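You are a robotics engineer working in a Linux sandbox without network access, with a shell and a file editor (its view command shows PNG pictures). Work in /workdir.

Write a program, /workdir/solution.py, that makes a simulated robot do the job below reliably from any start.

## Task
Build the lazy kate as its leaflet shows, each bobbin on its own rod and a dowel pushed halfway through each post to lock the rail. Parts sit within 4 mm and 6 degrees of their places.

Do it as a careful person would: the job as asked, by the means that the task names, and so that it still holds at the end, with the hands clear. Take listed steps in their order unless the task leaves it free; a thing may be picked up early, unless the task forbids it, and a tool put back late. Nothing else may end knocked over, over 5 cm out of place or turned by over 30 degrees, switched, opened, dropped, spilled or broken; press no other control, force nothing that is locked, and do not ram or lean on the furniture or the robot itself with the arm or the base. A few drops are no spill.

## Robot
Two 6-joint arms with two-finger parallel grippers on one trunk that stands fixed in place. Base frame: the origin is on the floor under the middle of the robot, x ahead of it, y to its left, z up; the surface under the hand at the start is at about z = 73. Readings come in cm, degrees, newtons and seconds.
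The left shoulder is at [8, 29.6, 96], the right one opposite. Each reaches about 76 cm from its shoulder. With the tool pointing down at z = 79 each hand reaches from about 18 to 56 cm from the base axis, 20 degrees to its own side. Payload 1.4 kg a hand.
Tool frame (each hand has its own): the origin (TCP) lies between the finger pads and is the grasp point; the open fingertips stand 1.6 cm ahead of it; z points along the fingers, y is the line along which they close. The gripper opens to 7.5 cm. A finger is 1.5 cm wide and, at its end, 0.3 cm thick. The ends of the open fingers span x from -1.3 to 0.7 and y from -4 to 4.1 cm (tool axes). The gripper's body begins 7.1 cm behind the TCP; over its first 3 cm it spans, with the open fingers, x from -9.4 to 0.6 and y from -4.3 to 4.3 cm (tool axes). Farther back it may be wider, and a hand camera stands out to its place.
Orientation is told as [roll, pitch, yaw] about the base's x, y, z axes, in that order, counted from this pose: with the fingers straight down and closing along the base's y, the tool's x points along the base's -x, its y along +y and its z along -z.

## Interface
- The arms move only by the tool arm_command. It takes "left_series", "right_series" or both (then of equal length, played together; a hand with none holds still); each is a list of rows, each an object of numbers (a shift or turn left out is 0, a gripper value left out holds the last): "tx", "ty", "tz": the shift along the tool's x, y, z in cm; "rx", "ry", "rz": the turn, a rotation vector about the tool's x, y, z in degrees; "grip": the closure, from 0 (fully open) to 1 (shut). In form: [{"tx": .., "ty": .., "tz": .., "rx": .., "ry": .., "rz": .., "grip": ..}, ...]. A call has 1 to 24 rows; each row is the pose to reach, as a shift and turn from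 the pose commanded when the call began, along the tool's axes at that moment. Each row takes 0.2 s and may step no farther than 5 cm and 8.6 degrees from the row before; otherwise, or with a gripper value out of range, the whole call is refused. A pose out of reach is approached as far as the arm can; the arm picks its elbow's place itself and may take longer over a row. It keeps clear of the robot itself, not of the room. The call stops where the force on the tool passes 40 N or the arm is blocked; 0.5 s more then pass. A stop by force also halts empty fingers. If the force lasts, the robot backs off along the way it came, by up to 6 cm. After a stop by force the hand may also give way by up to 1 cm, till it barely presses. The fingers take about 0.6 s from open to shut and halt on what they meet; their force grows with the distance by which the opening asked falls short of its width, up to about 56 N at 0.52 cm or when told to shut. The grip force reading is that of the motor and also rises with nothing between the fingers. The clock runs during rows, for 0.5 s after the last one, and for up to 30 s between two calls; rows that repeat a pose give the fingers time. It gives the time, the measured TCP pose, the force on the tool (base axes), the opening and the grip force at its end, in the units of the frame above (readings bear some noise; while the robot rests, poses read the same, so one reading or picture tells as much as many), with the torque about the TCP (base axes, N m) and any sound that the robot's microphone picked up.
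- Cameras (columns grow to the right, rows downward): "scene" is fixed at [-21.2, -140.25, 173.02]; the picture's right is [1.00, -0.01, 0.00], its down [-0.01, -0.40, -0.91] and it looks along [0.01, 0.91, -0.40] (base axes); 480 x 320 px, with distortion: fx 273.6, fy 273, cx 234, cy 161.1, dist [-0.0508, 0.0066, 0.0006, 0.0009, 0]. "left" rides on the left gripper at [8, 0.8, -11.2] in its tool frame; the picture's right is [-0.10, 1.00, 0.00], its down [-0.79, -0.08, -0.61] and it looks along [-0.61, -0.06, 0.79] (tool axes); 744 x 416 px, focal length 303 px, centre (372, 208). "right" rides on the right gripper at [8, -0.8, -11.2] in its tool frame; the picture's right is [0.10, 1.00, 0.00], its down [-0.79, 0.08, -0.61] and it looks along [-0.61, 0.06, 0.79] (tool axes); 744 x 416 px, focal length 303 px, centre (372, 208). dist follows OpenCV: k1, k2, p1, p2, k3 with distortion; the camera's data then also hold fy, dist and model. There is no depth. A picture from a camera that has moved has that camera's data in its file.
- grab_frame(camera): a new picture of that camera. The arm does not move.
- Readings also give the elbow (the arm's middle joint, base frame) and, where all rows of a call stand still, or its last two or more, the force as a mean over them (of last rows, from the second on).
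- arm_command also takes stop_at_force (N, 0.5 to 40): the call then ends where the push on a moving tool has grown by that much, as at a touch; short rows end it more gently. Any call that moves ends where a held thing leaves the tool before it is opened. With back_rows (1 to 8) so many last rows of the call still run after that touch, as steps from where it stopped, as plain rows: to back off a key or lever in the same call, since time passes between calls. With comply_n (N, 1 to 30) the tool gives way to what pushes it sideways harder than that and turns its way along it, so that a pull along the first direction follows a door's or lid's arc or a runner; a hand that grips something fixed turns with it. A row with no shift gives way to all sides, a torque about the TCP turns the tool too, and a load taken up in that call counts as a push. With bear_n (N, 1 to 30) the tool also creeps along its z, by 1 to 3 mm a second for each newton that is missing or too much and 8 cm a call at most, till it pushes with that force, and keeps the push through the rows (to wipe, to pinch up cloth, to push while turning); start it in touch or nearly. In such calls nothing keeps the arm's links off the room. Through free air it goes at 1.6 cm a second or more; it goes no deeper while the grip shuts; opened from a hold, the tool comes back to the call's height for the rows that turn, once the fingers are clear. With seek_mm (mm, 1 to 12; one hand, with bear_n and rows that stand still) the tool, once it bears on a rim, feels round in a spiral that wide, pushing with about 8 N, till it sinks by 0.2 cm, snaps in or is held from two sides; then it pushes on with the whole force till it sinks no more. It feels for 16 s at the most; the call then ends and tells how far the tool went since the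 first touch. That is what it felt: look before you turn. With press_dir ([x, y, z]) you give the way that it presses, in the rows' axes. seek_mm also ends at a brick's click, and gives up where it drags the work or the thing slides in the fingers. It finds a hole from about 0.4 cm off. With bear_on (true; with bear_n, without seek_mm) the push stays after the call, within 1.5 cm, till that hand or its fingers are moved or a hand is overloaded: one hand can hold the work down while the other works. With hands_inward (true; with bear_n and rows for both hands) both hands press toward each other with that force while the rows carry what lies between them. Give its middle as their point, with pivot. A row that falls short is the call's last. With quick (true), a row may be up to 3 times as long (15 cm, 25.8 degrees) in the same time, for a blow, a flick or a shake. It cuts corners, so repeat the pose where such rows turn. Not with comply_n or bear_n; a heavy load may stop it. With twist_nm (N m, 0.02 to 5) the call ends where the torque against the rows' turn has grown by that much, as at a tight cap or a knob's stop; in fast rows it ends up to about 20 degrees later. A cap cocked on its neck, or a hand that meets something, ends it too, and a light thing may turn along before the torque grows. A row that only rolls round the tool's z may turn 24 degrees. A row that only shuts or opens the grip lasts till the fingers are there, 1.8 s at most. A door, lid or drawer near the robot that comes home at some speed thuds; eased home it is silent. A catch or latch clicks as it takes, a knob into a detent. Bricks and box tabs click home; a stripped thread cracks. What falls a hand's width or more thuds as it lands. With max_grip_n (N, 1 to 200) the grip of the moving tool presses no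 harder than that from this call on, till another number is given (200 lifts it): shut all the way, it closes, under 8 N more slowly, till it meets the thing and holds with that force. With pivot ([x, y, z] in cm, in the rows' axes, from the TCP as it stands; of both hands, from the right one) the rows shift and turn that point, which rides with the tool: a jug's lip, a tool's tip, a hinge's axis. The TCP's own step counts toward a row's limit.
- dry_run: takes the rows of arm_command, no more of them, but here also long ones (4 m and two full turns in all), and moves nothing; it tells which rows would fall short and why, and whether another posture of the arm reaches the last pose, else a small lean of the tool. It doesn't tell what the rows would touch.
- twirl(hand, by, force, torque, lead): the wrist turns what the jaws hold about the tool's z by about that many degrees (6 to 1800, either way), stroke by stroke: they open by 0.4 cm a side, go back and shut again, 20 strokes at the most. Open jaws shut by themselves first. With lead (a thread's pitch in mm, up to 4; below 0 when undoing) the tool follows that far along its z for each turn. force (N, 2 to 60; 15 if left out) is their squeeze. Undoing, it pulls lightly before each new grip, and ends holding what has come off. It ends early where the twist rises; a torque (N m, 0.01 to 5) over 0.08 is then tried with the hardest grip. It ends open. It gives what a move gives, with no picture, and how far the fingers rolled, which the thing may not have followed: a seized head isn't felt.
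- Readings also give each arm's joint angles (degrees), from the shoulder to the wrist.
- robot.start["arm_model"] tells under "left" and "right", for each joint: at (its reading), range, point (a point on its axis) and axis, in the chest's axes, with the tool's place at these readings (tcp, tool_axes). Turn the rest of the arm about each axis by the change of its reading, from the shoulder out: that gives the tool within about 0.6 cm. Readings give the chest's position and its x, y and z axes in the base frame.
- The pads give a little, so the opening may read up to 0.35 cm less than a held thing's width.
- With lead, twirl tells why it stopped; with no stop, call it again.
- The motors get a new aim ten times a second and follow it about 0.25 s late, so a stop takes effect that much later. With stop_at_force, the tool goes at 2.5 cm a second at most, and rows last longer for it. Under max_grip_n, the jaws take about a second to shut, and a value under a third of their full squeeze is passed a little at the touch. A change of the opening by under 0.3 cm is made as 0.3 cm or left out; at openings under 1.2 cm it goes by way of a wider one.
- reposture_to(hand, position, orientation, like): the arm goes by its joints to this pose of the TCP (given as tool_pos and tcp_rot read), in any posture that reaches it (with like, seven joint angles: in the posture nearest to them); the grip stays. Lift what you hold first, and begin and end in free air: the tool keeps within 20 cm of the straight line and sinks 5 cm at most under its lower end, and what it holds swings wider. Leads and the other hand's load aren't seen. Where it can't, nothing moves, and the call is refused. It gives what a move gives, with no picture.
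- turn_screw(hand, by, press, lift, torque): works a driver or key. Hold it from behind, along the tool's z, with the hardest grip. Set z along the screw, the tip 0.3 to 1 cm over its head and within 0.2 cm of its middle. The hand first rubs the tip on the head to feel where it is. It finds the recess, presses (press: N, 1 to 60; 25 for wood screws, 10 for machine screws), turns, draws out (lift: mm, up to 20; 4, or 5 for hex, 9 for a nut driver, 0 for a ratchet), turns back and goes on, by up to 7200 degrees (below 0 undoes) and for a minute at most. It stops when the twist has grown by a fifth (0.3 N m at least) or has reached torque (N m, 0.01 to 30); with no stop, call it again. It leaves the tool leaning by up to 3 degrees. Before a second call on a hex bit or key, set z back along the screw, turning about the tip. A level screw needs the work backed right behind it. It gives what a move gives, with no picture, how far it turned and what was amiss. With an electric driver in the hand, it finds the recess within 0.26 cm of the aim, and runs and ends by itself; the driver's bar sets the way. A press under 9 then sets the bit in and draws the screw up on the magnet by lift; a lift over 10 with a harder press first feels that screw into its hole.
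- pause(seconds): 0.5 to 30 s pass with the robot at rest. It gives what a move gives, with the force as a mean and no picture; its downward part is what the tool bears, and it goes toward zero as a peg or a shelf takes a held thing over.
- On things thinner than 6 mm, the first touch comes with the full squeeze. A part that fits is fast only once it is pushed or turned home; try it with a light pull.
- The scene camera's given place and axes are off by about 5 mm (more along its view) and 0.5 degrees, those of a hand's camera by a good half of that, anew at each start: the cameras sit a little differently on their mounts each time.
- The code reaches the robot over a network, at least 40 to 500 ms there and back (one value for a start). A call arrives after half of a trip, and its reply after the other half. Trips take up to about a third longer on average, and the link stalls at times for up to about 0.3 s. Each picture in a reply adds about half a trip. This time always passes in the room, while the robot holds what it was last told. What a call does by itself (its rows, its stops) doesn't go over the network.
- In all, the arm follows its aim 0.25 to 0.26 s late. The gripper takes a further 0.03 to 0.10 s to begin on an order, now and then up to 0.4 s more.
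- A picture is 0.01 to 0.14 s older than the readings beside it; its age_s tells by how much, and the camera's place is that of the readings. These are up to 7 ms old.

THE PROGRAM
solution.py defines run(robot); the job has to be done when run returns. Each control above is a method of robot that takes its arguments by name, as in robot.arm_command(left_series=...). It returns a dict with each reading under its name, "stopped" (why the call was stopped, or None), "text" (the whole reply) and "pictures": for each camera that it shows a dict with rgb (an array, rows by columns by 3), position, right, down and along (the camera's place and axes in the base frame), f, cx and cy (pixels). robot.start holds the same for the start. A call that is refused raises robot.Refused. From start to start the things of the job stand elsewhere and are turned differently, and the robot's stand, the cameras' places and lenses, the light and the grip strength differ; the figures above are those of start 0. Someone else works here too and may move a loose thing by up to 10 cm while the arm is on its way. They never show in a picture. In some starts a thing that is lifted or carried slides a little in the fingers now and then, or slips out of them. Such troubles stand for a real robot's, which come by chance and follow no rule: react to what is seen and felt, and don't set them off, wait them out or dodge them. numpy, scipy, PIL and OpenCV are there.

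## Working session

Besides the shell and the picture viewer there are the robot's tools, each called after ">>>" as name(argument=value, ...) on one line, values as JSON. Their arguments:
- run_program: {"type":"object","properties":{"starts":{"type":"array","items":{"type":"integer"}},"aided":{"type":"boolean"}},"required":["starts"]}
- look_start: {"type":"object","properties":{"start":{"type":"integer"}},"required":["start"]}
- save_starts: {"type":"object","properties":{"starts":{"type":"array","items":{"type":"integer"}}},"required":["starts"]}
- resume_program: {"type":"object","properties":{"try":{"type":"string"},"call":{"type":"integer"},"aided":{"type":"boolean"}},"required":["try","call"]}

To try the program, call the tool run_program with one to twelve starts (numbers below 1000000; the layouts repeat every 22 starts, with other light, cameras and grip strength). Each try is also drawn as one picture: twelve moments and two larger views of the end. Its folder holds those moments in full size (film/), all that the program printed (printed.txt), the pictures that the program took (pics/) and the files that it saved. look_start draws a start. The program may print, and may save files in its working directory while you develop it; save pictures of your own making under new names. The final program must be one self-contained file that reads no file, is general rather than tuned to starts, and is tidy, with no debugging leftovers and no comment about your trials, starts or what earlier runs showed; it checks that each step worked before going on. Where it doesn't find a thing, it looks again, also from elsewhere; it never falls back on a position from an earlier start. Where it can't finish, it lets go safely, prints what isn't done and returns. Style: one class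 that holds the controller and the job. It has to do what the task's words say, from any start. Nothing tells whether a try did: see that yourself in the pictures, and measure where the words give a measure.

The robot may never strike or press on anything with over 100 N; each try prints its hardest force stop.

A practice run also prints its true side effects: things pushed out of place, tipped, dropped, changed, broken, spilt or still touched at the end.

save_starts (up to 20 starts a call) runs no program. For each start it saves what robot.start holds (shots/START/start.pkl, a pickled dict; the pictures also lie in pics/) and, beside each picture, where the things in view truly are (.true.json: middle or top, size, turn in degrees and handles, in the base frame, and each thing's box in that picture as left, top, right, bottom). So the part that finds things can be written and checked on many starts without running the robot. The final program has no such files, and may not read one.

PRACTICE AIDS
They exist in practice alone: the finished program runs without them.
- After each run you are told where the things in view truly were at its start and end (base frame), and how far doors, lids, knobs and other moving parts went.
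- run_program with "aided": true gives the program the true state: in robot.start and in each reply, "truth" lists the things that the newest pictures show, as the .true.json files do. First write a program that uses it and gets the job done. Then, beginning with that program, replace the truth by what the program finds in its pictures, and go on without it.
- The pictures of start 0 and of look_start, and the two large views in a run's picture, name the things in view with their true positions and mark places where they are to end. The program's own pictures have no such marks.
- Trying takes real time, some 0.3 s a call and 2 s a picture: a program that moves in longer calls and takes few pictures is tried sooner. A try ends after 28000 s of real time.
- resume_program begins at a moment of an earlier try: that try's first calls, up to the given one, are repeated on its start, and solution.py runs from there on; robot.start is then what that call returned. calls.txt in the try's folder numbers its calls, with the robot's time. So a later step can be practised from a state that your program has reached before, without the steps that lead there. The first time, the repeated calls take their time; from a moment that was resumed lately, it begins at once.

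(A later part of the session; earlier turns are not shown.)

```bash
cd /workdir; cat src/h_grasp*; cat src/b_model*
```

```text
    # ------------------------------------------------------------ gripping

    def rate_ways(self, arm, stations, gaps, needs, skip):
        """Scores of ways for a hand, each through one pose of every station; -inf where one lacks the room needed."""
        alive, score, slack = np.arange(len(gaps)), np.zeros(len(gaps)), np.full(len(gaps), 25.0)
        for station in stations:
            joints = joints_for(arm, station[alive])
            slack[alive] = np.minimum(slack[alive], joint_room(arm.linkage, joints))
            score[alive] -= np.abs(joints[:, 4]) / 60 / len(stations)
            alive = alive[slack[alive] > needs.slack]
        for station in stations:
            if len(alive):
                room = self.room_for(arm, joints_for(arm, station[alive]), gaps[alive], skip)
                score[alive] += np.minimum(room, 1.5) * 2 / len(stations)
                alive = alive[room > needs.margin]
        result = np.full(len(gaps), -np.inf)
        result[alive] = (score + slack / 12)[alive]
        return result

    def rate_grips(self, arm, part, grips, frame, path, play):
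        """Scores of grips, by the part's twins, with the part at a pose and shifted along a path."""
        tools = (frame @ part.twins @ grips.poses[:, None]).reshape(-1, 4, 4)
        widths = grips.widths.repeat(len(part.twins))
        stations = lead_in(tools) + [pose(shift) @ tools for shift in path]
        scores = self.rate_ways(arm, stations, np.minimum(widths + play, FULL_GAP), grips, [part])
        alive = np.flatnonzero(np.isfinite(scores))
        if len(alive):
            room = self.room_for(arm, joints_for(arm, tools[alive]), widths[alive], [part])
            scores[alive[room <= grips.margin - 0.1]] = -np.inf
        return scores.reshape(len(grips.poses), -1)

    def choices(self, part, leeway):
        """For each arm the grips that it may use on a part: only the present one while the part is held."""
        for arm in self.arms:
            if arm.part is part:
                return [(arm, loosened(grip_table([(inverse(arm.hold), arm.width, 0.0)], -0.15, 1.5), leeway))]
        return [(arm, loosened(part.grips, leeway)) for arm in self.arms]

    def rate_start(self, arm, part, grips):
        if arm.part is part:
            return np.where(np.arange(len(part.twins)) == 0, 0.0, -np.inf)[None]
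        path = [] if is_entered(part) else [part.lift * Z]
        scores = self.rate_grips(arm, part, grips, part.frame, path, TAKING_PLAY) + grips.merits[:, None]
        return scores + untried(part.frame @ part.twins @ grips.poses[:, None], part.failures)

    def rate_seat(self, arm, part, grips):
        """Scores of grips, by drops and twins, for sliding a part onto its seat."""
        way, top = part.seat[:3, 2], misfit(part).height if is_caught(part) else part.depth + part.hover
        paths = {drop: [way * (top - drop) * share for share in (0.3, 1)] for drop in part.drops}
        return np.array([self.rate_grips(arm, part, grips, aim_for(part, drop), path, LEAVING_PLAY) - 0.4 * drop
                         for drop, path in paths.items()])

    def plan_direct(self, part, leeway):
        """The best way to bring a part to its seat in one grip, or None."""
        plans = []
        for arm, grips in self.choices(part, leeway):
            starts, seats = self.rate_start(arm, part, grips), self.rate_seat(arm, part, grips)
            if is_entered(part):
                alike = [nearest_twin(part, part.seat, part.frame @ twin) for twin in part.twins]
                nearer = np.array(part.drops) < max(misfit(part).height - 1.0, part.drops[0] + 0.01)
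                total = starts + seats[:, :, alike] + np.where(nearer, 0, -20 if arm.part else -np.inf)[:, None, None]
                drop, kind, first = np.unravel_index(np.argmax(total), total.shape)
                last = alike[first]
            else:
                total = starts.max(1)[:, None] + seats
                drop, kind, last = np.unravel_index(np.argmax(total), total.shape)
                first = np.argmax(starts[kind])
            plans.append(SimpleNamespace(score=total.max(), arm=arm, grip=part.twins[first] @ grips.poses[kind],
                                         width=grips.widths[kind], twin=part.twins[last] @ inverse(part.twins[first]),
                                         drop=part.drops[drop], stop=None))
        best = max(plans, key=lambda plan: plan.score)
        return best if np.isfinite(best.score) else None

    def room_around(self, part, frames):
        """For each pose of a part, how far it is from all that rises from the mat."""
        raised = [body('', BOARD[1:])] + without(self.scene, [part, self.board, self.table])
        return clearance(place_balls(frames, shape_balls(part.solids)), raised)

    def free_stops(self, part, room):
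        """Poses in which a part could be set down on the mat, with some room around it."""
        level = [frame for up in part.ups for frame in resting_poses(part, up, 30)]
        stops = np.array([shifted(frame, (x, y, 0))
                          for x, y, frame in product((-15, -9, 0, 5, 10, 13, 16), range(-36, 37, 6), level)])
        return stops[self.room_around(part, stops) > room]

    def plan_detour(self, part, leeway, fall=0.0, floor=-np.inf):
        """The best way to set a part down so that it can be taken anew, or None.

        The part is let go at stop and comes to lie at rest, which differs where it is left to topple or to fall
        a little. floor is the score of a spot from which it can't be brought to its seat.
        """
        starts = [(arm, grips, self.rate_start(arm, part, grips)) for arm, grips in self.choices(part, leeway)]
        starts = [(arm, grips, start) for arm, grips, start in starts if np.isfinite(start).any()]
        rests, anew, plans = self.free_stops(part, 2.7 - 2 * leeway), loosened(part.grips, leeway), []
        seats = [self.rate_seat(arm, part, anew).max((0, 2)) + anew.merits for arm in self.arms]
        for count, rest in enumerate(self.random.permutation(rests)[:300 * bool(starts)]):
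            if count >= 40 and len(plans) > 5:
                break
            ways = []
            for (arm, grips, start), (stop, merit) in product(starts, poises(part, rest, fall)):
                leaving = self.rate_grips(arm, part, grips, shifted(stop, 0.2 * Z), [3 * Z], LEAVING_PLAY)
                total = start.max(1)[:, None] + leaving
                kind, last = np.unravel_index(np.argmax(total), total.shape)
                first = part.twins[np.argmax(start[kind])]
                twin = part.twins[last] @ inverse(first)
                ways.append(SimpleNamespace(score=total.max() + merit, arm=arm, width=grips.widths[kind],
                                            grip=first @ grips.poses[kind], stop=stop @ twin, rest=rest @ twin))
            plan = max(ways, key=lambda way: way.score)
            if np.isfinite(plan.score):
                plan.score += max(floor, *[(self.rate_grips(arm, part, anew, rest, [3 * Z], TAKING_PLAY).max(1)
                                            + seat).max() for arm, seat in zip(self.arms, seats)])
            if np.isfinite(plan.score):
                plans.append(plan)
        return max(plans, key=lambda plan: plan.score, default=None)

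    def plan_release(self, part):
        """The gentlest way to set a part down on any free spot, or None."""
        tries = product((0.3, 0.6), (0.0, 1.0, 2.5, 4.0))
        return next(filter(None, (self.plan_detour(part, leeway, fall, -20) for leeway, fall in tries)), None)

    def plan(self, part):
        """How to go on with a part: in one grip if that can be done, and with as much room as can be had. Or None."""
        return (self.plan_direct(part, 0) or self.plan_direct(part, 0.2) or self.plan_detour(part, 0.1)
                or self.plan_direct(part, 0.45) or self.plan_detour(part, 0.45)
                or self.plan_detour(part, 0.3, 1.2) or self.plan_release(part))

    def pushed(self, part, shift):
        """Where a part comes to lie if it is pushed by a shift. None if it meets a thing or nears the table's edge."""
        balls, things = shape_balls(part.solids), without(self.scene, [part])
        passing = np.array([shifted(part.frame, shift * share + 0.3 * Z) for share in np.linspace(0, 1, 25)])
        rest = levelled(part, passing[-1])
        rest = shifted(rest, (level_under(part, rest, self.ground) - carry(rest, part.corners)[:, 2].min()) * Z)
        room, (x, y, _) = clearance(place_balls(np.r_[passing, [rest]], balls), things), carry(rest, part.middle)
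        return rest if room.min() > min(room[0], 0) - 0.25 and x > -16 and abs(y) < 56 else None

    def plan_nudge(self, part):
        """The best way to push a part with shut fingers to where a hand can grip it, or None."""
        grips, plans = loosened(part.grips, 0.35), []
        for way, length in product(pushing_ways(part), (3, 5, 8, 12, 17, 24)):
            rest = self.pushed(part, way * length)
            if rest is None:
                continue
            gain = max(self.rate_grips(arm, part, grips, rest, [3 * Z], TAKING_PLAY).max() for arm in self.arms)
            gain += min(self.room_around(part, rest), 2.5) - length / 6
            (tools, merits), shift = pushing_poses(part, way), way * (length + 0.6)
            pushing, gaps = [pose(way * step) @ tools for step in range(1, length + 1)], np.zeros(len(tools))
            for arm in self.arms if np.isfinite(gain) else []:
                scores = merits + untried(tools, part.failures) + self.rate_ways(arm, lead_in(tools), gaps, grips, [])
                scores += self.rate_ways(arm, pushing + lead_in(pose(shift) @ tools), gaps, grips, [part])
                plans.append(SimpleNamespace(score=scores.max() + gain, arm=arm, shift=shift, rest=rest,
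                                             grip=inverse(part.frame) @ tools[np.argmax(scores)]))
        return max((plan for plan in plans if np.isfinite(plan.score)), key=lambda plan: plan.score, default=None)

    def still_there(self, part, view):
        """Checks a part, and the loose ones next to it, against a view. Tells whether all are about where they were.

        A long part that was moved along itself still shows much of its outline, so more of it is asked for.
        """
        before, middle = part.frame, carry(part.frame, part.middle)
        for other in [part] + without(self.parts, [part]):
            near = np.linalg.norm(carry(other.frame, other.middle) - middle) < 12 + other.span / 2
            if other is part or near and other.found and other.loose and other.alarms < 3:
                least = 0.85 - 0.1 * other.alarms if other is part and part.loose and part.span > 20 else 0.0
                if self.sight(other, [view], SHIFTED, least) is False:
                    other.found, other.alarms = False, other.alarms + 1
        return not self.missing and np.linalg.norm(twist_between(before, part.frame, middle)[:3]) < 1.0

    def reach(self, part, plan, gap):
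        """Brings a hand up to a part in steps, with a look before each. Tells whether it got there."""
        arm = plan.arm

        def short_by(distance):
            return part.frame @ plan.grip @ pose((0, 0, -distance))

        part.failures.append(short_by(0))
        self.make_way(arm, [short_by(6), short_by(0), shifted(short_by(0), 5 * Z)], gap)
        if gap < arm.gap and self.room_for(arm, arm.joints, gap) < 1:
            self.park(arm)
        self.set_gap(arm, min(gap, arm.gap))
        self.travel(arm, short_by(5.5))
        self.set_gap(arm, gap)
        if not self.still_there(part, self.look(arm)):
            return False
        if self.slide(arm, short_by(2.5), 1.0, stop_at_force=15) or not self.still_there(part, self.look(arm)):
            self.back_off(arm)
            return False
        self.slide(arm, short_by(0), stop_at_force=15)
        miss = carry(inverse(arm.tool), short_by(0)[:3, 3])
        self.note('miss', miss)
        if 0.25 < np.hypot(miss[0], miss[2]) < 1:
            self.slide(arm, short_by(0), stop_at_force=15)
        return True

    def back_off(self, arm):
        self.slide(arm, arm.tool @ pose((0, 0, -4)), 0.8)

    def take(self, part, plan):
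        """Grips a part, and lifts it unless it is on its way in. Tells whether that worked."""
        arm, gap, entered = plan.arm, min(plan.width + TAKING_PLAY, FULL_GAP), is_entered(part)
        if not self.reach(part, plan, gap):
            return False
        self.set_gap(arm, 0, part.force)
        if not grips_width(arm, plan.width):
            self.note('GRIP FAILED', arm.gap, plan.width)
            self.set_gap(arm, gap)
            if part.loose and len(part.failures) > 2:
                doubt_place(part)
            self.back_off(arm)
            return False
        arm.part, arm.grip, arm.width, part.entry = part, plan.grip, plan.width, None
        part.failures.pop()
        set_hold(arm, pinched(arm.tool, part.frame, plan.grip), 0.15, 2.0)
        if not entered:
            self.slide(arm, shifted(arm.tool, part.lift * Z))
        self.check_hold(arm, [self.look(arm)])
        return True

    def nudge(self, part):
        """Pushes a part that no grip fits out into the open, where it has to be found anew."""
        plan = self.plan_nudge(part) if part.loose and not is_entered(part) else None
        if plan is None:
            doubt_place(part)
            raise RuntimeError(f'no hand can get at the {part.name}')
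        arm = plan.arm
        self.note('NUDGE', part.name, arm.side, round(plan.score, 1), 'from', carry(part.frame, part.middle), 'by', plan.shift, 'toolz', (part.frame @ plan.grip)[:3, 2])
        self.make_way(arm, [shifted(part.frame @ plan.grip, plan.shift)], 0.0)
        if self.reach(part, plan, 0.0):
            start = shifted(part.frame @ plan.grip, -0.3 * Z)
            self.slide(arm, start, stop_at_force=12)
            self.slide(arm, shifted(start, plan.shift), 0.4, stop_at_force=15)
            doubt_place(part)
            part.frame = part.rest = plan.rest
            self.back_off(arm)

    def let_go(self, arm):
        """Opens the fingers a little and draws them back until they are clear."""
        arm.part = None
        self.set_gap(arm, arm.gap + LEAVING_PLAY)
        tools = np.array([arm.tool @ pose((0, 0, -back)) for back in (5.5, 6.5, 7.5)])
        joints = joints_for(arm, tools)
        room = np.minimum(self.room_for(arm, joints, arm.gap), 2.0) - 10 * (joint_room(arm.linkage, joints) < 3)
        self.slide(arm, tools[np.argmax(room)], 0.8)

    def set_down(self, part, plan):
        """Lays the held part on the mat."""
        arm = plan.arm
        self.make_way(arm, [plan.stop @ inverse(arm.hold)], arm.gap)
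        self.travel(arm, shifted(plan.stop, 3 * Z) @ inverse(arm.hold))
        self.track_held(arm, [self.look(arm)])
        self.slide(arm, shifted(plan.stop, -0.1 * Z) @ inverse(arm.hold), 0.3, stop_at_force=8)
        self.let_go(arm)
        part.frame = part.rest = shifted(plan.rest, (part.frame - plan.stop)[:3, 3] * (1, 1, 0))
        part.spread, part.loose = LYING, True
        self.still_there(part, self.look(arm))

    def put_away(self, arm, choosy=True):
        """Frees a hand. A part that is not in its host is set down: on a free spot if choosy, else right below."""
        if not is_caught(arm.part):
            plan = self.plan_release(arm.part) if choosy else None
            if plan:
                self.set_down(arm.part, plan)
                return
            self.slide(arm, shifted(arm.tool, -(lowest(own_balls(arm)) + 1) * Z), stop_at_force=8)
            arm.part.found = False
        self.let_go(arm)

    def check_hold(self, arm, views, jolt=1.0):
        """Tracks the held part. If its pose in the fingers can't be made out, it is put away to be taken anew."""
        part = arm.part
        if not self.track_held(arm, views, jolt):
            self.put_away(arm)
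            part.found = False
            raise RuntimeError(f'the {part.name} was lost from sight in the {arm.side} hand')

    def fetch(self, part):
        """Gets a part into a hand in a grip that can seat it. Gives the plan for that."""
        for _ in range(10):
            self.search()
            plan, held = self.plan(part), self.is_held(part)
            self.note('PLAN', part.name, *([] if plan is None else [plan.arm.side, round(plan.score, 1), 'grip', plan.grip[:3, 3], 'toolz', (part.frame @ plan.grip)[:3, 2], 'drop', getattr(plan, 'drop', None), 'stop', None if plan.stop is None else plan.stop[:3, 2:].T]))
            if plan is None and held:
                raise RuntimeError(f'the {part.name} can be neither seated nor set down')
            if plan is None:
                self.nudge(part)
            elif held and plan.stop is None:
                return plan
            elif (held or self.take(part, plan)) and plan.stop is not None:
                self.set_down(part, plan)
        raise RuntimeError(f'the {part.name} could not be picked up')

# ---------------------------------------------------------------- the kit's shapes

COLOURS = {
    'mat': (116, 135, 152), 'table': (160, 108, 72), 'pine': (225, 172, 100), 'walnut': (100, 60, 38),
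    'leather': (115, 68, 50), 'cherry': (195, 115, 70), 'steel': (130, 112, 96), 'maple': (220, 195, 140),
    'red': (140, 38, 36), 'yellow': (180, 150, 28), 'blue': (36, 52, 112), 'black': (50, 50, 51),
    'ring': (150, 125, 70), 'paper': (235, 228, 210), 'hole': (60, 42, 26), 'room': (200, 188, 175),
    'silver': (170, 167, 163),
}


def block(colour, centre, size, bevel=0.0, axes=None, edges=True):
    return SimpleNamespace(kind='block', colour=colour, frame=pose(centre, axes), half=np.array(size) / 2,
                           bevel=bevel, edges=edges)


def cylinder(colour, centre, diameter, length, bevel=0.0, axes=None, edges=True):
    solid = block(colour, centre, (diameter, diameter, length), bevel, axes, edges)
    solid.kind = 'cylinder'
    return solid


def hole(centre, size, axes=None):
    """The mouth of a hole in a face: round for one size, else rectangular."""
    half = np.r_[np.broadcast_to(size, 2), 0] / 2
    return SimpleNamespace(kind='slot' if np.ndim(size) else 'bore', colour='hole', frame=pose(centre, axes),
                           half=half, bevel=0.0, edges=True)


def body(name, solids, frame=None):
    return SimpleNamespace(name=name, solids=solids, frame=np.eye(4) if frame is None else frame)


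def without(things, unwanted):
    return [thing for thing in things if not any(thing is other for other in unwanted)]


FLIP = turn((180, 0, 0))
BASE_TOP, TABLE_TOP = 2.4, -0.9
ROW_X = 1.2
POST_Y = 12.8
ROD_Y = 7.0
CROSS_HOLE = 14.7
GUIDE_HOLE = (-3.7, -3.5)
PEG_HOLE = (-3.5, 10.0)
POST_STANDS = [(0, 26), (0, 35)]
ROD_STANDS = [(10, 24), (10, 30.5), (10, 37)]
WASHER_STANDS = [(-10, 23), (-10, 30.5), (-10, 38)]
DOWEL_STANDS = [(-12.5, -24), (-12.5, -30)]
GUIDE_STAND = (10, -37)
PEG_STAND = (-11, -37)
RAIL_STAND = (-14, 0)

BASE = [block('pine', (0, 0, 1.2), (11.2, 31, 2.4)),
        *[hole((ROW_X, y, BASE_TOP), (1.42, 1.82)) for y in (-POST_Y, POST_Y)],
        *[hole((ROW_X, y, BASE_TOP), 0.78) for y in (-ROD_Y, 0, ROD_Y)],
        hole((*GUIDE_HOLE, BASE_TOP), (0.83, 1.23)), hole((*PEG_HOLE, BASE_TOP), 1.03)]
STRIPS = [*[block('pine', (x, 0, 0.3), (0.7, 18.6, 0.6)) for x in (-6.05, 6.05)],
          *[block('pine', (0, y, 0.3), (6.7, 0.75, 0.6)) for y in (-15.97, 15.97)],
          *[block('pine', (RAIL_STAND[0], y, 0.4), (3.6, 0.8, 0.8), edges=False) for y in (-10, 10)]]
# The strips on the mat pass for small wooden parts, and its rim for a rod.
LOOKALIKES = [*STRIPS, block('mat', (9, 0, -0.9), (59.2, 87.2, 1.4))]
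BOARD = [block('mat', (9, 0, -0.45), (58, 86, 0.9)), *STRIPS,
         *[block('pine', (x, y, 1.0), (2.9, 3.3, 2.0)) for x, y in POST_STANDS],
         *[block('pine', (x, y, 1.5), (2.3, 2.3, 3.0)) for x, y in ROD_STANDS],
         block('pine', (*GUIDE_STAND, 0.85), (2.3, 2.7, 1.7)),
         block('pine', (*PEG_STAND, 0.85), (2.5, 2.5, 1.7)), hole((*PEG_STAND, 1.7), 1.1),
         *[block('pine', (x + dx, y, 0.72), (0.8, 1.9, 1.44), edges=False) for x, y in DOWEL_STANDS for dx in (-2, 2)],
         *[block('pine', (x, y, 0.4), (2.2, 2.2, 0.8), edges=False) for x, y in WASHER_STANDS]]
POST = [block('walnut', (0, 0, 0.9), (1.4, 1.8, 1.8)), block('walnut', (0, 0, 7.4), (2.38, 2.78, 11.2), 0.15),
        block('walnut', (0, 0, 14.6), (1.42, 1.8, 3.2), 0.03), block('walnut', (0, 0, 16.3), (1.05, 1.45, 0.2), 0.02),
        *[hole((0.7 * side, 0, CROSS_HOLE), 0.78, turn((0, 90 * side, 0))) for side in (-1, 1)]]
ROD = [cylinder('steel', (0, 0, 7.5), 0.78, 15, 0.2)]
WASHER = [cylinder('leather', (0, 0, 0.25), 4.18, 0.5), hole((0, 0, 0.5), 0.95), hole((0, 0, 0), 0.95, FLIP)]
DOWEL = [cylinder('cherry', (0, 0, 3.2), 0.7, 6.4, 0.1)]
RAIL = [block('pine', (0, 0, 0.6), (3, 30, 1.2)),
        *[hole((0, y, z), size, axes) for z, axes in ((1.2, None), (0, FLIP)) for y, size in
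          ((-POST_Y, (1.49, 1.88)), (-ROD_Y, 1.06), (0, 1.06), (ROD_Y, 1.06), (POST_Y, (1.49, 1.88)))]]
GUIDE = [block('maple', (0, 0, 0.75), (0.8, 1.2, 1.5)), block('maple', (0, 0, 4.05), (1.38, 1.8, 5.1), 0.15),
         cylinder('ring', (0, 0, 7.55), 1.8, 0.25, axes=turn((0, 90, 0)), edges=False)]
PEG = [cylinder('black', (0, 0, 0.8), 0.97, 1.6, 0.1), cylinder('black', (0, 0, 2.15), 1.38, 1.3, 0.1),
       cylinder('black', (0, 0, 3.7), 2.18, 2.0, 0.3)]


def bobbin_shape(colour):
    return [cylinder('maple', (0, 0, 0.25), 5.58, 0.5), cylinder(colour, (0, 0, 5), 4.82, 9, 0.5),
            cylinder('maple', (0, 0, 9.75), 5.58, 0.5), hole((0, 0, 10), 0.85), hole((0, 0, 0), 0.85, FLIP)]


TABLE = [block('table', (18.5, 0, -2.4), (79, 126, 3), edges=False),
         block('room', (0, 75, 30), (120, 20, 80), edges=False)]
LEAFLET = [block('paper', (28.1, 0, 13.25), (0.6, 42, 32.6), axes=turn((0, 35.6, 0)), edges=False)]
TRUNK = [block('black', (1, 0, 70), (26, 92, 40)), block('black', (-2, 0, 120), (10, 10, 70)),
         *[cylinder('black', (7, y, 94), 10.4, 12) for y in (-30, 30)]]
KIT_GUESS = (44, 3, 73.9)
LOOSE_HEIGHT = 11.0
```

```bash
cd /workdir; cat src/e_parts*; diff -r src src_039 | head -5; cat src/f_ctrl*
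```

```text
# ---------------------------------------------------------------- the loose parts

def corners_of(solid):
    """Points whose hull is a solid."""
    angles = np.radians(np.arange(0, 360, 22.5))
    circle, square = np.column_stack([np.cos(angles), np.sin(angles)]), [(1, 1), (1, -1), (-1, -1), (-1, 1)]
    ring = circle if solid.kind == 'cylinder' else square
    return carry(solid.frame, np.array([(x, y, z) for x, y in ring for z in (-1, 1)]) * solid.half)


def grips_at(spots, depths, tilts, sides):
    """Grips as (tool pose in the part's frame, width, merit).

    spots: (y, z, merit); depths: (how far the spot lies ahead of the TCP, merit);
    tilts of the tool from the part's z: (degrees, merit); sides: (heading, width).
    """
    return [(pose((0, y, z), tool_axes(tilt, heading)) @ pose((0, 0, -ahead)), width, bonus + firmness + liking)
            for (y, z, bonus), (ahead, firmness), (tilt, liking), (heading, width)
            in product(spots, depths, tilts, sides)]


def grip_table(grips, margin=0.2, slack=5.0):
    """Grips as arrays, with the room in cm and in degrees of a joint that they must leave."""
    poses, widths, merits = map(np.array, zip(*grips))
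    return SimpleNamespace(poses=poses, widths=widths, merits=merits, margin=margin, slack=slack)


def loosened(grips, leeway):
    """The same grips, asking for less room."""
    return SimpleNamespace(**{**vars(grips), 'margin': grips.margin - leeway, 'slack': grips.slack * (1 - leeway)})


def traits(solids, grips, ups, depth, turns=24, flips=False, force=200, lift=3.0, hover=2.5, drops=(0.0,), lean=1.0,
           through=False, rolls=(0,), odd_ups=()):
    """What sets one kind of part apart.

    ups: which of its axes may point up when it is set down, and odd_ups when it has fallen or been moved;
    depth: how far it slides from its host's mouth to its seat;
    turns, flips: it looks the same after so many turns about its z, and end for end; force: the grip it is held with;
    lift: what clears its stand; hover: how far before the mouth it is brought, in case it has sunk in the fingers;
    drops: how far short of its seat the hand may let go; lean: its play when seated;
    through: it has no stop and does not fall home, but stays where it is pushed; rolls: angles off its side
    at which it may be laid down, so that it topples onto another side than the one it was found on.
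    """
    corners = np.vstack([corners_of(solid) for solid in solids])
    size = np.ptp(corners, axis=0)
    length, bulk = size[2], max(solids, key=lambda solid: solid.half.prod())
    twins = [pose(axes=turn((0, 0, 360 * k / turns))) for k in range(turns)]
    twins += [twin @ pose((0, 0, length), FLIP) for twin in twins if flips]
    ends = [pose()] if flips else [pose(), pose(2 * bulk.frame[:3, 3], FLIP)]
    grips = [grip for grip in grips if clearance(place_balls(grip[0], HAND_BALLS), [body('', solids)]) > 0.4]
    return dict(solids=solids, corners=corners, bulk=bulk, colour=bulk.colour, ends=ends, length=length,
                span=size.max(), width=np.median(size), axis=np.eye(3)[size.argmax()], middle=length / 2 * Z,
                twins=np.array(twins), round=turns > 2, ups=ups, all_ups=[*ups, *odd_ups], depth=depth, force=force,
                lift=lift, hover=hover, drops=drops, lean=lean, through=through, rolls=rolls, grips=grip_table(grips))


LEANING = [(tilt, 0) for tilt in range(25, 86, 10)]
UPRIGHT = [(30, 0), (40, 0), (50, 0), (60, -0.3), (70, -0.8), (80, -1.5)]
FALLEN = [(tilt, -3) for tilt in (95, 110, 125, -55, -70, -85, -100, -120)]
POST_SIDES = [(0, 2.8), (90, 2.4)]
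POST_GRIPS = (grips_at([(0, 9, 0), (0, 10.5, 0), (0, 12, -0.3)], [(0, 0), (0.8, -1)], UPRIGHT, POST_SIDES)
              + grips_at([(0, 5, -1), (0, 8, 0), (0, 11, 0)], [(0.8, 0), (1.4, -1)], FALLEN, POST_SIDES))
ROD_GRIPS = (grips_at([(0, 7, 0.3), (0, 8.5, 0), (0, 10, -0.3)], [(0, 0), (1.4, -2)], UPRIGHT, [(0, 0.8)])
             + grips_at([(0, 7.5, 0), (0, 10, -0.5), (0, 12.5, -1.5)], [(1.4, 0)], FALLEN, [(0, 0.8)]))
WASHER_GRIPS = grips_at([(0, 0.25, 0)], [(1.0, 0), (1.5, -1.5)],
                        [(0, -0.8), (15, 0), (25, 0), (35, -0.4), (45, -1.6), (55, -2.6)], [(0, 4.1)])
# A bobbin is held by its top flange, best deep between the fingers, or else by its yarn.
BOBBIN_GRIPS = (grips_at([(0, 7.75, 0)], [(0, 0)], LEANING[:5], [(0, 5.5)])
                + grips_at([(0, 8.75, -0.7), (0, 9.75, -1.4)], [(0, 0)], LEANING, [(0, 5.5)])
                + grips_at([(0, 9.75, -3)], [(0.9, 0)], LEANING, [(0, 5.5)])
                + grips_at([(0, 5, -3)], [(0, 0), (0.6, -0.5)], [(90, 0), (105, 0), (120, 0), (135, 0)], [(0, 4.8)]))
RAIL_GRIPS = grips_at([(y, 0.6, -abs(y) / 4) for y in (-7, -3.5, 0, 3.5, 7)], [(1.0, 0), (1.3, -0.5), (1.55, -1.5)],
                      [(tilt, 0) for tilt in (0, 15, 30, 45)], [(90, 3.0)])
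DOWEL_GRIPS = grips_at([(0, 3.6, 0), (0, 4.6, -0.5), (0, 5.6, -0.5)], [(0.9, 0), (1.4, -1.5)],
                       [(-tilt, 0) for tilt in (45, 55, 65, 75, 90)], [(0, 0.7)])
GUIDE_SIDES = [(0, 1.8), (90, 1.4)]
GUIDE_GRIPS = (grips_at([(0, 3.5, 0), (0, 4.5, -0.4), (0, 5.5, -0.8)], [(0, 0), (1.2, -1.5)],
                        [(15, 0)] + UPRIGHT + FALLEN, GUIDE_SIDES)
               + grips_at([(0, 2.3, -3)], [(0.6, 0), (1.2, -1)], FALLEN + [(140, -3)], GUIDE_SIDES))
PEG_GRIPS = grips_at([(0, 3.7, 0)], [(0.3, 0), (0.9, -1)],
                     [(0, 0), (15, 0)] + UPRIGHT + FALLEN + [(150, -3)], [(0, 2.2)])
KINDS = {
    'post': traits(POST, POST_GRIPS, [X, Y], 1.8, turns=2, hover=4.0, lean=0.25, odd_ups=[Z]),
    'rod': traits(ROD, ROD_GRIPS, [X], 1.9, flips=True, lift=4.2, hover=5.5, lean=2.0),
    'washer': traits(WASHER, WASHER_GRIPS, [Z], 13.1, flips=True, force=20, drops=(3, 4, 5, 6, 7, 8.5)),
    'rail': traits(RAIL, RAIL_GRIPS, [Z], 3.4, turns=2, flips=True, odd_ups=[unit(Z + 0.27 * X), unit(Z - 0.27 * X)]),
    'dowel': traits(DOWEL, DOWEL_GRIPS, [X], 3.9, flips=True, drops=(0.0, 2.0, 2.3), lean=2.5, through=True),
    'guide': traits(GUIDE, GUIDE_GRIPS, [X, Y], 1.5, turns=2, hover=3.5, rolls=(0, -33, 33), odd_ups=[Z]),
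    'peg': traits(PEG, PEG_GRIPS, [Z, X, -Z], 1.6, odd_ups=[unit(X + 0.21 * Z)]),
    **{f'{colour} bobbin': traits(bobbin_shape(colour), BOBBIN_GRIPS, [Z, X], 12.6, flips=True, force=40, hover=4.0,
                                  drops=(0.1, 0.5, 1.0, 2.0))
       for colour in ('red', 'yellow', 'blue')},
}
IN_STAND = spread_of((0.15, 0.15, 0.03), (0.7, 0.7, 2))
IN_FENCE = spread_of((0.1, 0.1, 0.01), (0.05, 0.05, 0.4))
LYING = spread_of((1, 1, 0.2), (2, 2, 10))
LEVEL = spread_of((0.5, 0.5, 0.04), (0.4, 0.4, 5))
PROPPED = spread_of(0.2, 3)
SHIFTED = spread_of((0.5, 0.5, 0.1), (1, 1, 3))
TUMBLED = spread_of((1, 1, 0.8), 18)


def make_part(name, stand, seat, hosts, loose=False):
    """A part with the pose that it should start in, the one that it must end in, and what it is joined to there.

    frame and doubt tell where it was last seen; rest and spread where it can be, given what it rests on.
    A loose part has no sure place and has to be found first; entry is where on its way in it went missing, if it did.
    failures lists the grips that did not work, shun the lines of sight under which it did not go in, falls the poses
    right below where it slipped out, and ghosts the places where no hand could get hold of it. alarms counts how
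    often it seemed to be gone when a hand came near.
    """
    return SimpleNamespace(name=name, frame=stand, rest=stand, spread=IN_STAND, doubt=IN_STAND, seat=seat, hosts=hosts,
                           loose=loose, found=not loose, seated=False, entry=None, attempts=0, failures=[], shun=[],
                           falls=[], ghosts=[], alarms=0, **KINDS[name])


def list_parts(base):
    """The parts in the order of the leaflet's steps, and within a step as they are easiest to reach."""
    def row(y, z):
        return pose((ROW_X, y, z))

    rod_places = (-ROD_Y, 0, ROD_Y)
    posts = [make_part('post', pose((*stand, 0.2)), row(y, 0.6), [base])
             for stand, y in zip(POST_STANDS, (-POST_Y, POST_Y))]
    rods = [make_part('rod', pose((*stand, 0)), row(y, 0.5), [base]) for stand, y in zip(ROD_STANDS, rod_places)]
    washers = [make_part('washer', pose((*stand, 0.8)), row(y, BASE_TOP), [rod])
               for stand, y, rod in zip(WASHER_STANDS, rod_places, rods)]
    bobbins = [make_part(f'{colour} bobbin', pose((5, -30, 0)), row(rod_places[k], 2.9), [rods[k]], loose=True)
               for colour, k in (('yellow', 1), ('blue', 0), ('red', 2))]
    rail = make_part('rail', pose((*RAIL_STAND, 0.8)), row(0, 13.6), posts, loose=True)
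    dowels = [make_part('dowel', pose((x + 3.2, y, 1.53), turn((0, -90, 0))),
                        post.seat @ pose((3.2, 0, CROSS_HOLE), turn((0, -90, 0))), [post])
              for (x, y), post in zip(DOWEL_STANDS, posts)]
    peg = make_part('peg', pose((*PEG_STAND, 0)), pose((*PEG_HOLE, 0.8)), [base], loose=True)
    guide = make_part('guide', pose((*GUIDE_STAND, 0.2)), pose((*GUIDE_HOLE, 0.9)), [base])
    return [*posts, *rods, *washers, *bobbins, rail, *dowels, peg, guide]


def meeting_points(part, height):
    """Where a part's foot, that far short of its seat, meets each of its hosts if they stand as drawn."""
    places = np.array([host.seat[:3, 3] for host in part.hosts])
    return carry(part.seat, height * Z) + places - places.mean(0)


def mouth_doubt(part):
    """How unsure it is where a part's hosts stand, as a vector across its way in."""
    doubts = []
    for host, mouth in zip(part.hosts, meeting_points(part, part.depth)):
        lever = mouth - carry(host.frame, host.middle)
        slopes = part.seat[:3, :2].T @ np.hstack([np.eye(3), np.radians(cross(np.eye(3), lever)).T])
        squares, ways = np.linalg.eigh(slopes @ host.doubt @ slopes.T)
        doubts.append(part.seat[:3, :2] @ ways[:, 1] * np.sqrt(squares[1]))
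    return max(doubts, key=np.linalg.norm)


def aim_for(part, height):
    """The pose of a part that far short of its seat, shifted and turned along with its hosts.

    Along its way in it follows them by half, so that it ends near both their middle and its place as drawn.
    """
    drawn, way = meeting_points(part, height), part.seat[:3, 2]
    actual = np.array([carry(host.frame @ inverse(host.seat), point) for host, point in zip(part.hosts, drawn)])
    actual -= np.outer((actual - drawn) @ way, way) / 2
    skew = np.degrees(cross(unit(drawn[-1] - drawn[0]), unit(actual[-1] - actual[0])))
    return pose(actual.mean(0), turn(skew * Z) @ part.seat[:3, :3])


def misfit(part):
    """How far a part is short of its seat, how far beside its way there, and by what angle it is askew.

    A part that bridges two hosts is farther short at its higher end, by rise.
    """
    height = carry(inverse(aim_for(part, 0)) @ part.frame, part.middle)[2] - part.middle[2]
    relative = inverse(aim_for(part, np.clip(height, 0, part.depth))) @ part.frame
    offset, axes = carry(relative, part.middle) - part.middle, (relative @ part.twins)[:, :3, :3]
    cosine = axes[:, 2, 2] if part.round else (np.trace(axes, axis1=1, axis2=2) - 1) / 2
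    return SimpleNamespace(height=np.clip(height, 0, part.depth) + offset[2], aside=np.hypot(*offset[:2]),
                           angle=np.degrees(np.arccos(np.clip(cosine.max(), -1, 1))),
                           rise=abs(relative[2, 1]) * np.ptp(meeting_points(part, 0)[:, 1]) / 2)


def is_lined_up(part):
    off = misfit(part)
    return off.height > -3 and off.aside < 1.2 and off.angle < 15


def is_entered(part):
    return is_lined_up(part) and misfit(part).height < part.depth - 0.45


def is_caught(part):
    """Whether a part has entered at each of its hosts."""
    off = misfit(part)
    return is_entered(part) and off.height + off.rise < part.depth - 0.45


def is_beside(part):
    """Whether a part stands beside its hole and not on the rim. Feeling for the hole would then twist the grip."""
    off = misfit(part)
    return off.aside > 0.3 and off.height > part.depth - 0.06


def is_home(part):
    off = misfit(part)
    low, high = (-0.2, 0.2) if part.through else (-0.5, 0.3 - off.rise)
    return low < off.height < high and off.aside < 0.75 and off.angle < 5.5


def aim_tool(part, plan, height):
    """The pose of the tool that holds a part that far short of its seat."""
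    return aim_for(part, height) @ plan.twin @ inverse(plan.arm.hold)


def passage(part, plan):
    """The poses that the tool goes through on the rest of a part's way in."""
    top = misfit(part).height if is_caught(part) else part.depth + part.hover
    return [aim_tool(part, plan, height) for height in np.linspace(top, plan.drop, 4)]


def nearest_twin(part, frame, target):
    """The number of the twin that turns a pose of a part most nearly into another."""
    return np.argmax(np.trace((inverse(target) @ frame @ part.twins)[:, :3, :3], axis1=1, axis2=2))


def host_lean(part):
    return max(angle_between(host.frame[:3, 2], Z) for host in part.hosts)


def settle(part):
    """From now on a part is taken to rest on its seat, with the lean that its fit allows."""
    frame = part.frame @ part.twins[nearest_twin(part, part.frame, part.seat)]
    part.frame, part.rest = shifted(frame, (0, 0, carry(part.seat - frame, part.middle)[2])), part.seat
    part.spread = wobble(part.seat[:3, :3] @ (part.middle - Z), (0.1, 0.1, 0.01), (part.lean, part.lean, 1.0))
    part.seated = True


def doubt_place(part):
    """A part is to be looked for anew, and rather elsewhere."""
    part.found = False
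    part.ghosts.append(carry(part.frame, part.middle))


def pinched(tool, frame, grip):
    """The pose of a part, meant to be held by a grip, once the closing fingers have centred it."""
    hold = inverse(tool) @ frame
    off = twist_between(inverse(grip), hold, np.zeros(3))
    return tool @ twisted(inverse(grip), off * (1, 0, 1, 0, 1, 0), np.zeros(3))


def strain(tool, frame, other):
    """How much two poses of a held part differ in the ways that the pads hardly allow."""
    off = twist_between(inverse(tool) @ frame, inverse(tool) @ other, np.zeros(3))
    return ((off[[1, 3, 5]] / (0.08, 1.8, 1.8)) ** 2).sum()


def verdict(fit, fewest=16):
    """Whether a fit shows a part to be there; None where too little of it is in view."""
    if fit.count < fewest:
        return None
    return bool(fit.share > fit.bars.there)


def is_clear(fit):
    """Whether a fit leaves no doubt."""
    return verdict(fit) and fit.share > fit.bars.clear


def is_absent(fit):
    """Whether a fit shows beyond doubt that a part is not there."""
    return fit.count >= 30 and fit.share < 0.15


def evidence(fit):
    """The edges that a fit found, less what counts against it for those that it missed."""
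    return fit.count * (fit.share - fit.bars.even)


def support_of(fit):
    return fit.count * (fit.share - 0.3)


def unlike(shun):
    """A merit of lines of sight: along none of some others."""
    return lambda rays: -sum(3 * np.exp(-(np.linalg.norm(rays - ray, axis=1) / 0.3) ** 2) for ray in shun)
< truncated lines 286-426 >
... 1.0, 1.25, 1.5, 1.75)]
    unlike_scene, unlike_room, *unlike_shades = (np.linalg.norm((tones - other) * (0.8, 1, 1), axis=-1)
                                                 for other in [expected + light, TONES['room'] + light] + shades)
    unlike_rest = np.minimum(unlike_scene, np.where(on_mat | on_pine, 0.55, np.minimum(unlike_room, 0.55)))
    gains = np.clip((unlike_rest - np.min(unlike_shades, 0) - 0.03) / 0.2, -1, 1)
    border = cv2.morphologyEx(expected, cv2.MORPH_GRADIENT, np.ones((3, 3))).max(-1) > 0
    return np.where(~hidden & ~in_room & ~alike & ~border, gains, 0).astype(np.float32), on_paper


def match_silhouette(view, part, frame, gains, reach):
    """Slides a part's silhouette over the gains. Gives the best sum and the pixel where its middle then lies."""
    eye = view.frame[:3, 3]
    solids = sorted((solid for solid in part.solids if solid.colour != 'hole'),
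                    key=lambda solid: -np.linalg.norm(carry(frame, solid.frame[:3, 3]) - eye))
    hulls = [np.clip(project(view, carry(frame, corners_of(as_seen(solid, frame, eye))))[0] / 2, -150, 500)
             for solid in solids]
    low, high = np.floor(np.vstack(hulls).min(0)).astype(int), np.ceil(np.vstack(hulls).max(0)).astype(int)
    mask = np.zeros((high - low + 1)[::-1], np.float32)
    for solid, hull in zip(solids, hulls):
        eighths = cv2.convexHull(((hull - low) * 8).astype(np.int32))
        cv2.fillConvexPoly(mask, eighths, float(solid.colour == part.colour), shift=3)
    size = tuple((high - low + 1 + 2 * reach).tolist())
    window = cv2.warpAffine(gains, np.column_stack([np.eye(2), reach - low]), size)
    sums = cv2.matchTemplate(window, mask, cv2.TM_CCORR)
    sums *= 1 - 0.05 * (((np.indices(sums.shape) - reach) / reach) ** 2).sum(0)
    _, best, _, shift = cv2.minMaxLoc(sums)
    return best, project(view, carry(frame, part.middle))[0] + 2 * (np.array(shift) - reach)


def guess_poses(view, part, gains, on_paper, ground):
    """Resting poses of a part that would explain the patches of its colour in a view, the likeliest first."""
    eye = view.frame[:3, 3]

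    def laid(resting, pixel, level):
        ray = rays_of(view, pixel)
        place = eye + ray * (level + carry(resting, part.middle)[2] - eye[2]) / min(ray[2], -0.15)
        return shifted(resting, (place[0], place[1], level))

    _, _, boxes, centres = cv2.connectedComponentsWithStats(((gains > 0.3) & ~on_paper).astype(np.uint8))
    guesses = []
    for box, centre in sorted(zip(boxes[1:], 2 * centres[1:]), key=lambda blob: -blob[0][4])[:6]:
        slope = -rays_of(view, centre)[2]
        size = part.span * view.focal * slope / eye[2] / 2
        if box[4] < 12 or slope < 0.3 or not 0.1 * size < box[2:4].max() < 3 * size:
            continue
        reach = 6 + int(size / 2)
        for up in part.all_ups:
            restings = resting_poses(part, up, min(10, int(60 * part.width / part.span)))
            for level in {level_under(part, laid(restings[0], centre, level), ground) for level in (0, BASE_TOP)}:
                rated = [(*match_silhouette(view, part, laid(resting, centre, level), gains, reach), resting)
                         for resting in restings]
                for _, pixel, resting in sorted(rated, key=lambda entry: -entry[0])[:2]:
                    under = level_under(part, laid(resting, pixel, level), ground)
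                    score, pixel = match_silhouette(view, part, laid(resting, pixel, under), gains, 5)
                    guesses.append((score, laid(resting, pixel, under)))
    return [frame for score, frame in sorted(guesses, key=lambda guess: -guess[0]) if score > 8]


diff -r src/e_parts.py src_039/e_parts.py
45,46c45
<     corners = np.vstack([corners_of(solid) for solid in solids])
<     size = np.ptp(corners, axis=0)
---
class LazyKate:
    """The controller and the job. A step that does not work raises RuntimeError and is tried again."""

    def __init__(self, robot):
        self.robot = robot
        self.random = np.random.default_rng(0)
        self.left, self.right = self.arms = [make_arm(robot.start, side) for side in ('left', 'right')]
        for arm in self.arms:
            arm.foot = pose(-np.array(KIT_GUESS))
            locate(arm)
        self.board, self.table, self.leaflet = body('board', BOARD), body('table', TABLE), body('leaflet', LEAFLET)
        self.base = SimpleNamespace(name='base', solids=BASE, colour='pine', middle=1.2 * Z, frame=np.eye(4),
                                    rest=np.eye(4), seat=np.eye(4), spread=IN_FENCE, doubt=IN_FENCE, lean=0.0)
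        self.ground = [self.board, self.base, self.table]
        self.parts = list_parts(self.base)
        self.unknown = [body('unknown things', [block('room', (0, 0, 8), (70, 150, 18))])]

    @property
    def scene(self):
        return self.ground + [self.leaflet] + [part for part in self.parts if part.found]

    @property
    def missing(self):
        return [part for part in self.parts if not part.found]

    @property
    def unseated(self):
        return [part for part in self.parts if not part.seated]

    def other(self, arm):
        return self.right if arm is self.left else self.left

    def is_held(self, part):
        return any(arm.part is part for arm in self.arms)

    # ------------------------------------------------------------ moving

    def take_in(self, reply):
        for arm in self.arms:
            arm.gap = reply[arm.side + '_finger_gap']
            follow(arm, read_pose(reply, arm.side))

    def command(self, arm, rows, **options):
        """Sends rows to one arm, and checks that what is held still is. Gives the reason of a stop, if any."""
        try:
            reply = self.robot.arm_command(**{arm.side + '_series': rows}, **options)
        except self.robot.Refused as refusal:
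            raise RuntimeError(f'a move was refused: {refusal}') from refusal
        self.take_in(reply)
        self.trace(arm, rows, options, reply)
        for each in self.arms:
            if each.part and not grips_width(each, each.width):
                self.take_in(self.robot.pause(seconds=1.5))
                part, each.width = each.part, each.gap + 0.1
                if each.gap < 0.25:
                    each.part, part.found = None, False
                    part.falls.append(landed(part, shifted(part.frame, -15 * Z), -Z, 15, self.scene))
                raise RuntimeError(f'the {part.name} slipped in the {each.side} hand')
        return reply['stopped']

    def play(self, arm, postures, rest=1, **options):
        """Runs through true postures, one a row, or more rows where a step is too long for one."""
        aims = [reading_for(arm, joints) for joints in postures]
        aims += aims[-1:] * rest
        for _ in range(12):
            rows, at = [], arm.read
            while aims and len(rows) < 24:
                twist = twist_between(at, aims[0], at[:3, 3])
                count = int(max(np.linalg.norm(twist[:3]) / 4.5, np.linalg.norm(twist[3:]) / 8)) + 1
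                at = aims.pop(0) if count == 1 else twisted(at, twist / count, at[:3, 3])
                step = inverse(arm.read) @ at
                rows.append(dict(zip(('tx', 'ty', 'tz', 'rx', 'ry', 'rz'), np.r_[step[:3, 3], turn_of(step)].tolist())))
            stopped = self.command(arm, rows, **options)
            if stopped or not aims:
                return stopped
        return 'the way is too long'

    def slide(self, arm, tool, step=0.6, stir=0.0, **options):
        """Moves the tool in a straight line, or circling round that line by stir."""
        start = arm.tool
        twist = twist_between(start, tool, start[:3, 3])
        length = max(np.linalg.norm(twist[:3]), np.linalg.norm(twist[3:]) / 2.5)
        count = max(int(np.ceil(length / step)), 22 if stir else 1)
        shifts = stirring(count, stir, unit(twist[:3]))
        tools = [shifted(twisted(start, twist * (k + 1) / count, start[:3, 3]), shifts[k]) for k in range(count)]
        return self.play(arm, joints_for(arm, np.array(tools)), **options)

    def approach(self, arm, tool, way, beyond=0.0, stir=0.0, **options):
        """Backs off and comes up to a pose along a way: the joints' friction then leaves the same error each time."""
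        marks = [-1.0, -1.5, -1.4, -1.1, -0.85, -0.6, -0.4, -0.2, 0.0]
        shifts = [way * mark for mark in marks]
        if stir:
            spiral = np.linspace(0.4, beyond - 0.15, 30)[:, None] * way + stirring(30, stir, way)
            shifts += [way * 0.2, *spiral, way * beyond]
        else:
            shifts += [way * mark for mark in np.linspace(0, beyond, int(beyond / 0.2) + 1)[1:]]
        return self.play(arm, joints_for(arm, np.array([shifted(tool, shift) for shift in shifts])), rest=0, **options)

    def bear(self, arm, way, force, **options):
        """Pushes along a way with a force."""
        return self.command(arm, [{}] * 6, bear_n=force, press_dir=(way @ arm.tool[:3, :3]).tolist(), **options)

    def set_gap(self, arm, gap, force=200):
        if abs(gap - arm.gap) > 0.2:
            self.command(arm, [{'grip': float(np.clip(1 - gap / FULL_GAP, 0, 1))}], max_grip_n=force)

    def room_for(self, arm, joints, gap, skip=(), load=None):
        """For each posture, how far an arm and a load stay from the things and from postures that proved barred."""
        things = without(self.scene, [*skip, arm.part]) + self.unknown + [body('trunk', TRUNK, arm.foot)]
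        barred = [np.linalg.norm((joints - posture) * JOINT_LEVERS, axis=-1) - 2 for posture in arm.barred]
        return np.min([clearance(arm_balls(arm, joints, gap, load), things)] + barred, 0)

    def waypoints(self, arm, ends, count):
        """Postures that may lead from one to another: backed off, raised, and a number at random between the two."""
        tools = tool_at(arm, ends)
        lifts = np.array([(0, -a, -b, a + b - c, 0, 0) for a, b, c in ((8, 0, 0), (18, 0, 8), (30, -8, 15))])
        raised = ends[:, None] + lifts
        near = [shifted(tool @ pose((0, 0, -back)), rise * Z)
                for tool, back, rise in product(tools, (0, 4, 9), (0, 4, 8, 14))]
        joints = np.vstack([*raised, raised.mean(0), joints_for(arm, np.array(near))])
        if count:
            between = tool_at(arm, ends[0] + self.random.uniform(-0.1, 1.1, (count, 1)) * (ends[1] - ends[0]))
            between[:, :3, 3] += self.random.uniform((-14, -8, 0), (8, 8, 18), (count, 3))
            joints = np.vstack([joints, joints_for(arm, between)]) + self.random.normal(0, 5, (len(joints) + count, 6))
        return joints[(joint_room(arm.linkage, joints) > 5) & (tool_at(arm, joints)[:, 2, 3] < 42)]

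    def find_route(self, arm, goal):
        """Postures on a free way to a goal, or None. To pass near things or low between the loose parts is a risk."""
        load, ends, others = load_balls(arm), np.array([arm.joints, goal]), own_balls(self.other(arm))

        def measure(joints):
            balls = arm_balls(arm, joints, arm.gap, load)
            room = np.minimum(self.room_for(arm, joints, arm.gap, load=load), ball_clearance(balls, others) - 2.5)
            return room, lowest(balls), tool_at(arm, joints)[:, :3, 3]

        end_room, end_height, end_places = measure(ends)

        def risk(joints):
            room, height, places = measure(joints)
            away = places[:, None] - end_places
            gained = (room[:, None] - end_room + 0.3) / (0.2 * np.linalg.norm(away, axis=-1) + 0.01)
            leeway = np.maximum(gained.max(1), (room - 1) / 1.5)
            climb = (end_height - 4 + 0.8 * np.linalg.norm(away[..., :2], axis=-1)).min(1)
            low = height < np.minimum(climb, LOOSE_HEIGHT)
            return np.where(leeway > 0.1, 80 * np.maximum(1 - leeway, 0) ** 2 + 50 * low, np.inf)

        nodes, known, path = ends, {}, None
        for count, bearable in ((0, 12), (30, 30), (60, 60), (120, np.inf)):
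            nodes = np.vstack([nodes, self.waypoints(arm, ends, count)])
            risks = risk(nodes)
            nodes, risks = nodes[np.isfinite(risks)], risks[np.isfinite(risks)]
            path, worst = cheapest_path(nodes, risks, risk, known)
            if worst < bearable:
                break
        self.note('route', arm.side, count, round(worst, 1), path and len(path))
        return nodes[path] if path else None

    def paced(self, arm, route):
        """A route as postures one row apart, which lie closer together where it is tight."""
        postures = []
        for start, end in zip(route, route[1:]):
            fine = np.linspace(start, end, int(np.linalg.norm((end - start) * JOINT_LEVERS) / 0.5) + 2)
            tools = tool_at(arm, fine)
            room = self.room_for(arm, fine[::4], arm.gap, load=load_balls(arm)).repeat(4)[:len(fine) - 1]
            shifts = np.linalg.norm(np.diff(tools[:, :3, 3], axis=0), axis=1)
            turns = np.degrees(np.linalg.norm(np.diff(tools[:, :3, :3], axis=0), axis=(1, 2)) / np.sqrt(2))
            rows = np.r_[0, np.cumsum(np.maximum(shifts, turns / 1.8) / np.clip(0.8 + 0.55 * room, 1.0, 3.6))]
            marks = np.linspace(0, rows[-1], int(rows[-1]) + 2)[1:]
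            shares = np.interp(marks, rows, np.linspace(0, 1, len(rows)))
            postures += [start + (end - start) * share for share in shares]
        return postures

    def travel(self, arm, tool, may_park=True):
        """Takes the tool to a pose by a free way, if need be after parking the other arm."""
        goal = joints_for(arm, tool)
        if np.abs(goal - arm.joints).max() < 0.2:
            return
        route = self.find_route(arm, goal)
        if route is None and may_park and not self.other(arm).part:
            self.park(self.other(arm))
            route = self.find_route(arm, goal)
        if route is None:
            raise RuntimeError(f'there is no free way for the {arm.side} arm')
        postures = self.paced(arm, route)
        stopped = self.play(arm, postures, rest=2)
        if stopped or np.linalg.norm(arm.tool[:3, 3] - tool[:3, 3]) > 2.5:
            reached = np.argmin(np.linalg.norm((postures - arm.joints) * JOINT_LEVERS, axis=1))
            arm.barred.append(postures[min(reached + 2, len(postures) - 1)])
            raise RuntimeError(f'the {arm.side} arm did not arrive: {stopped}')

    def park(self, arm):
        side = 1 if arm is self.left else -1
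        home = arm.foot @ pose((28, 34 * side, 102), tool_axes(15, -10 * side))
        if np.linalg.norm(arm.tool[:3, 3] - home[:3, 3]) > 2:
            self.travel(arm, home, may_park=False)

    def make_way(self, arm, tools, gap):
        """Parks the other arm if it stands near some poses of this one."""
        balls = arm_balls(arm, joints_for(arm, np.array(tools)), gap, load_balls(arm))
        if ball_clearance(balls, own_balls(self.other(arm))).min() < 5:
            self.park(self.other(arm))
```

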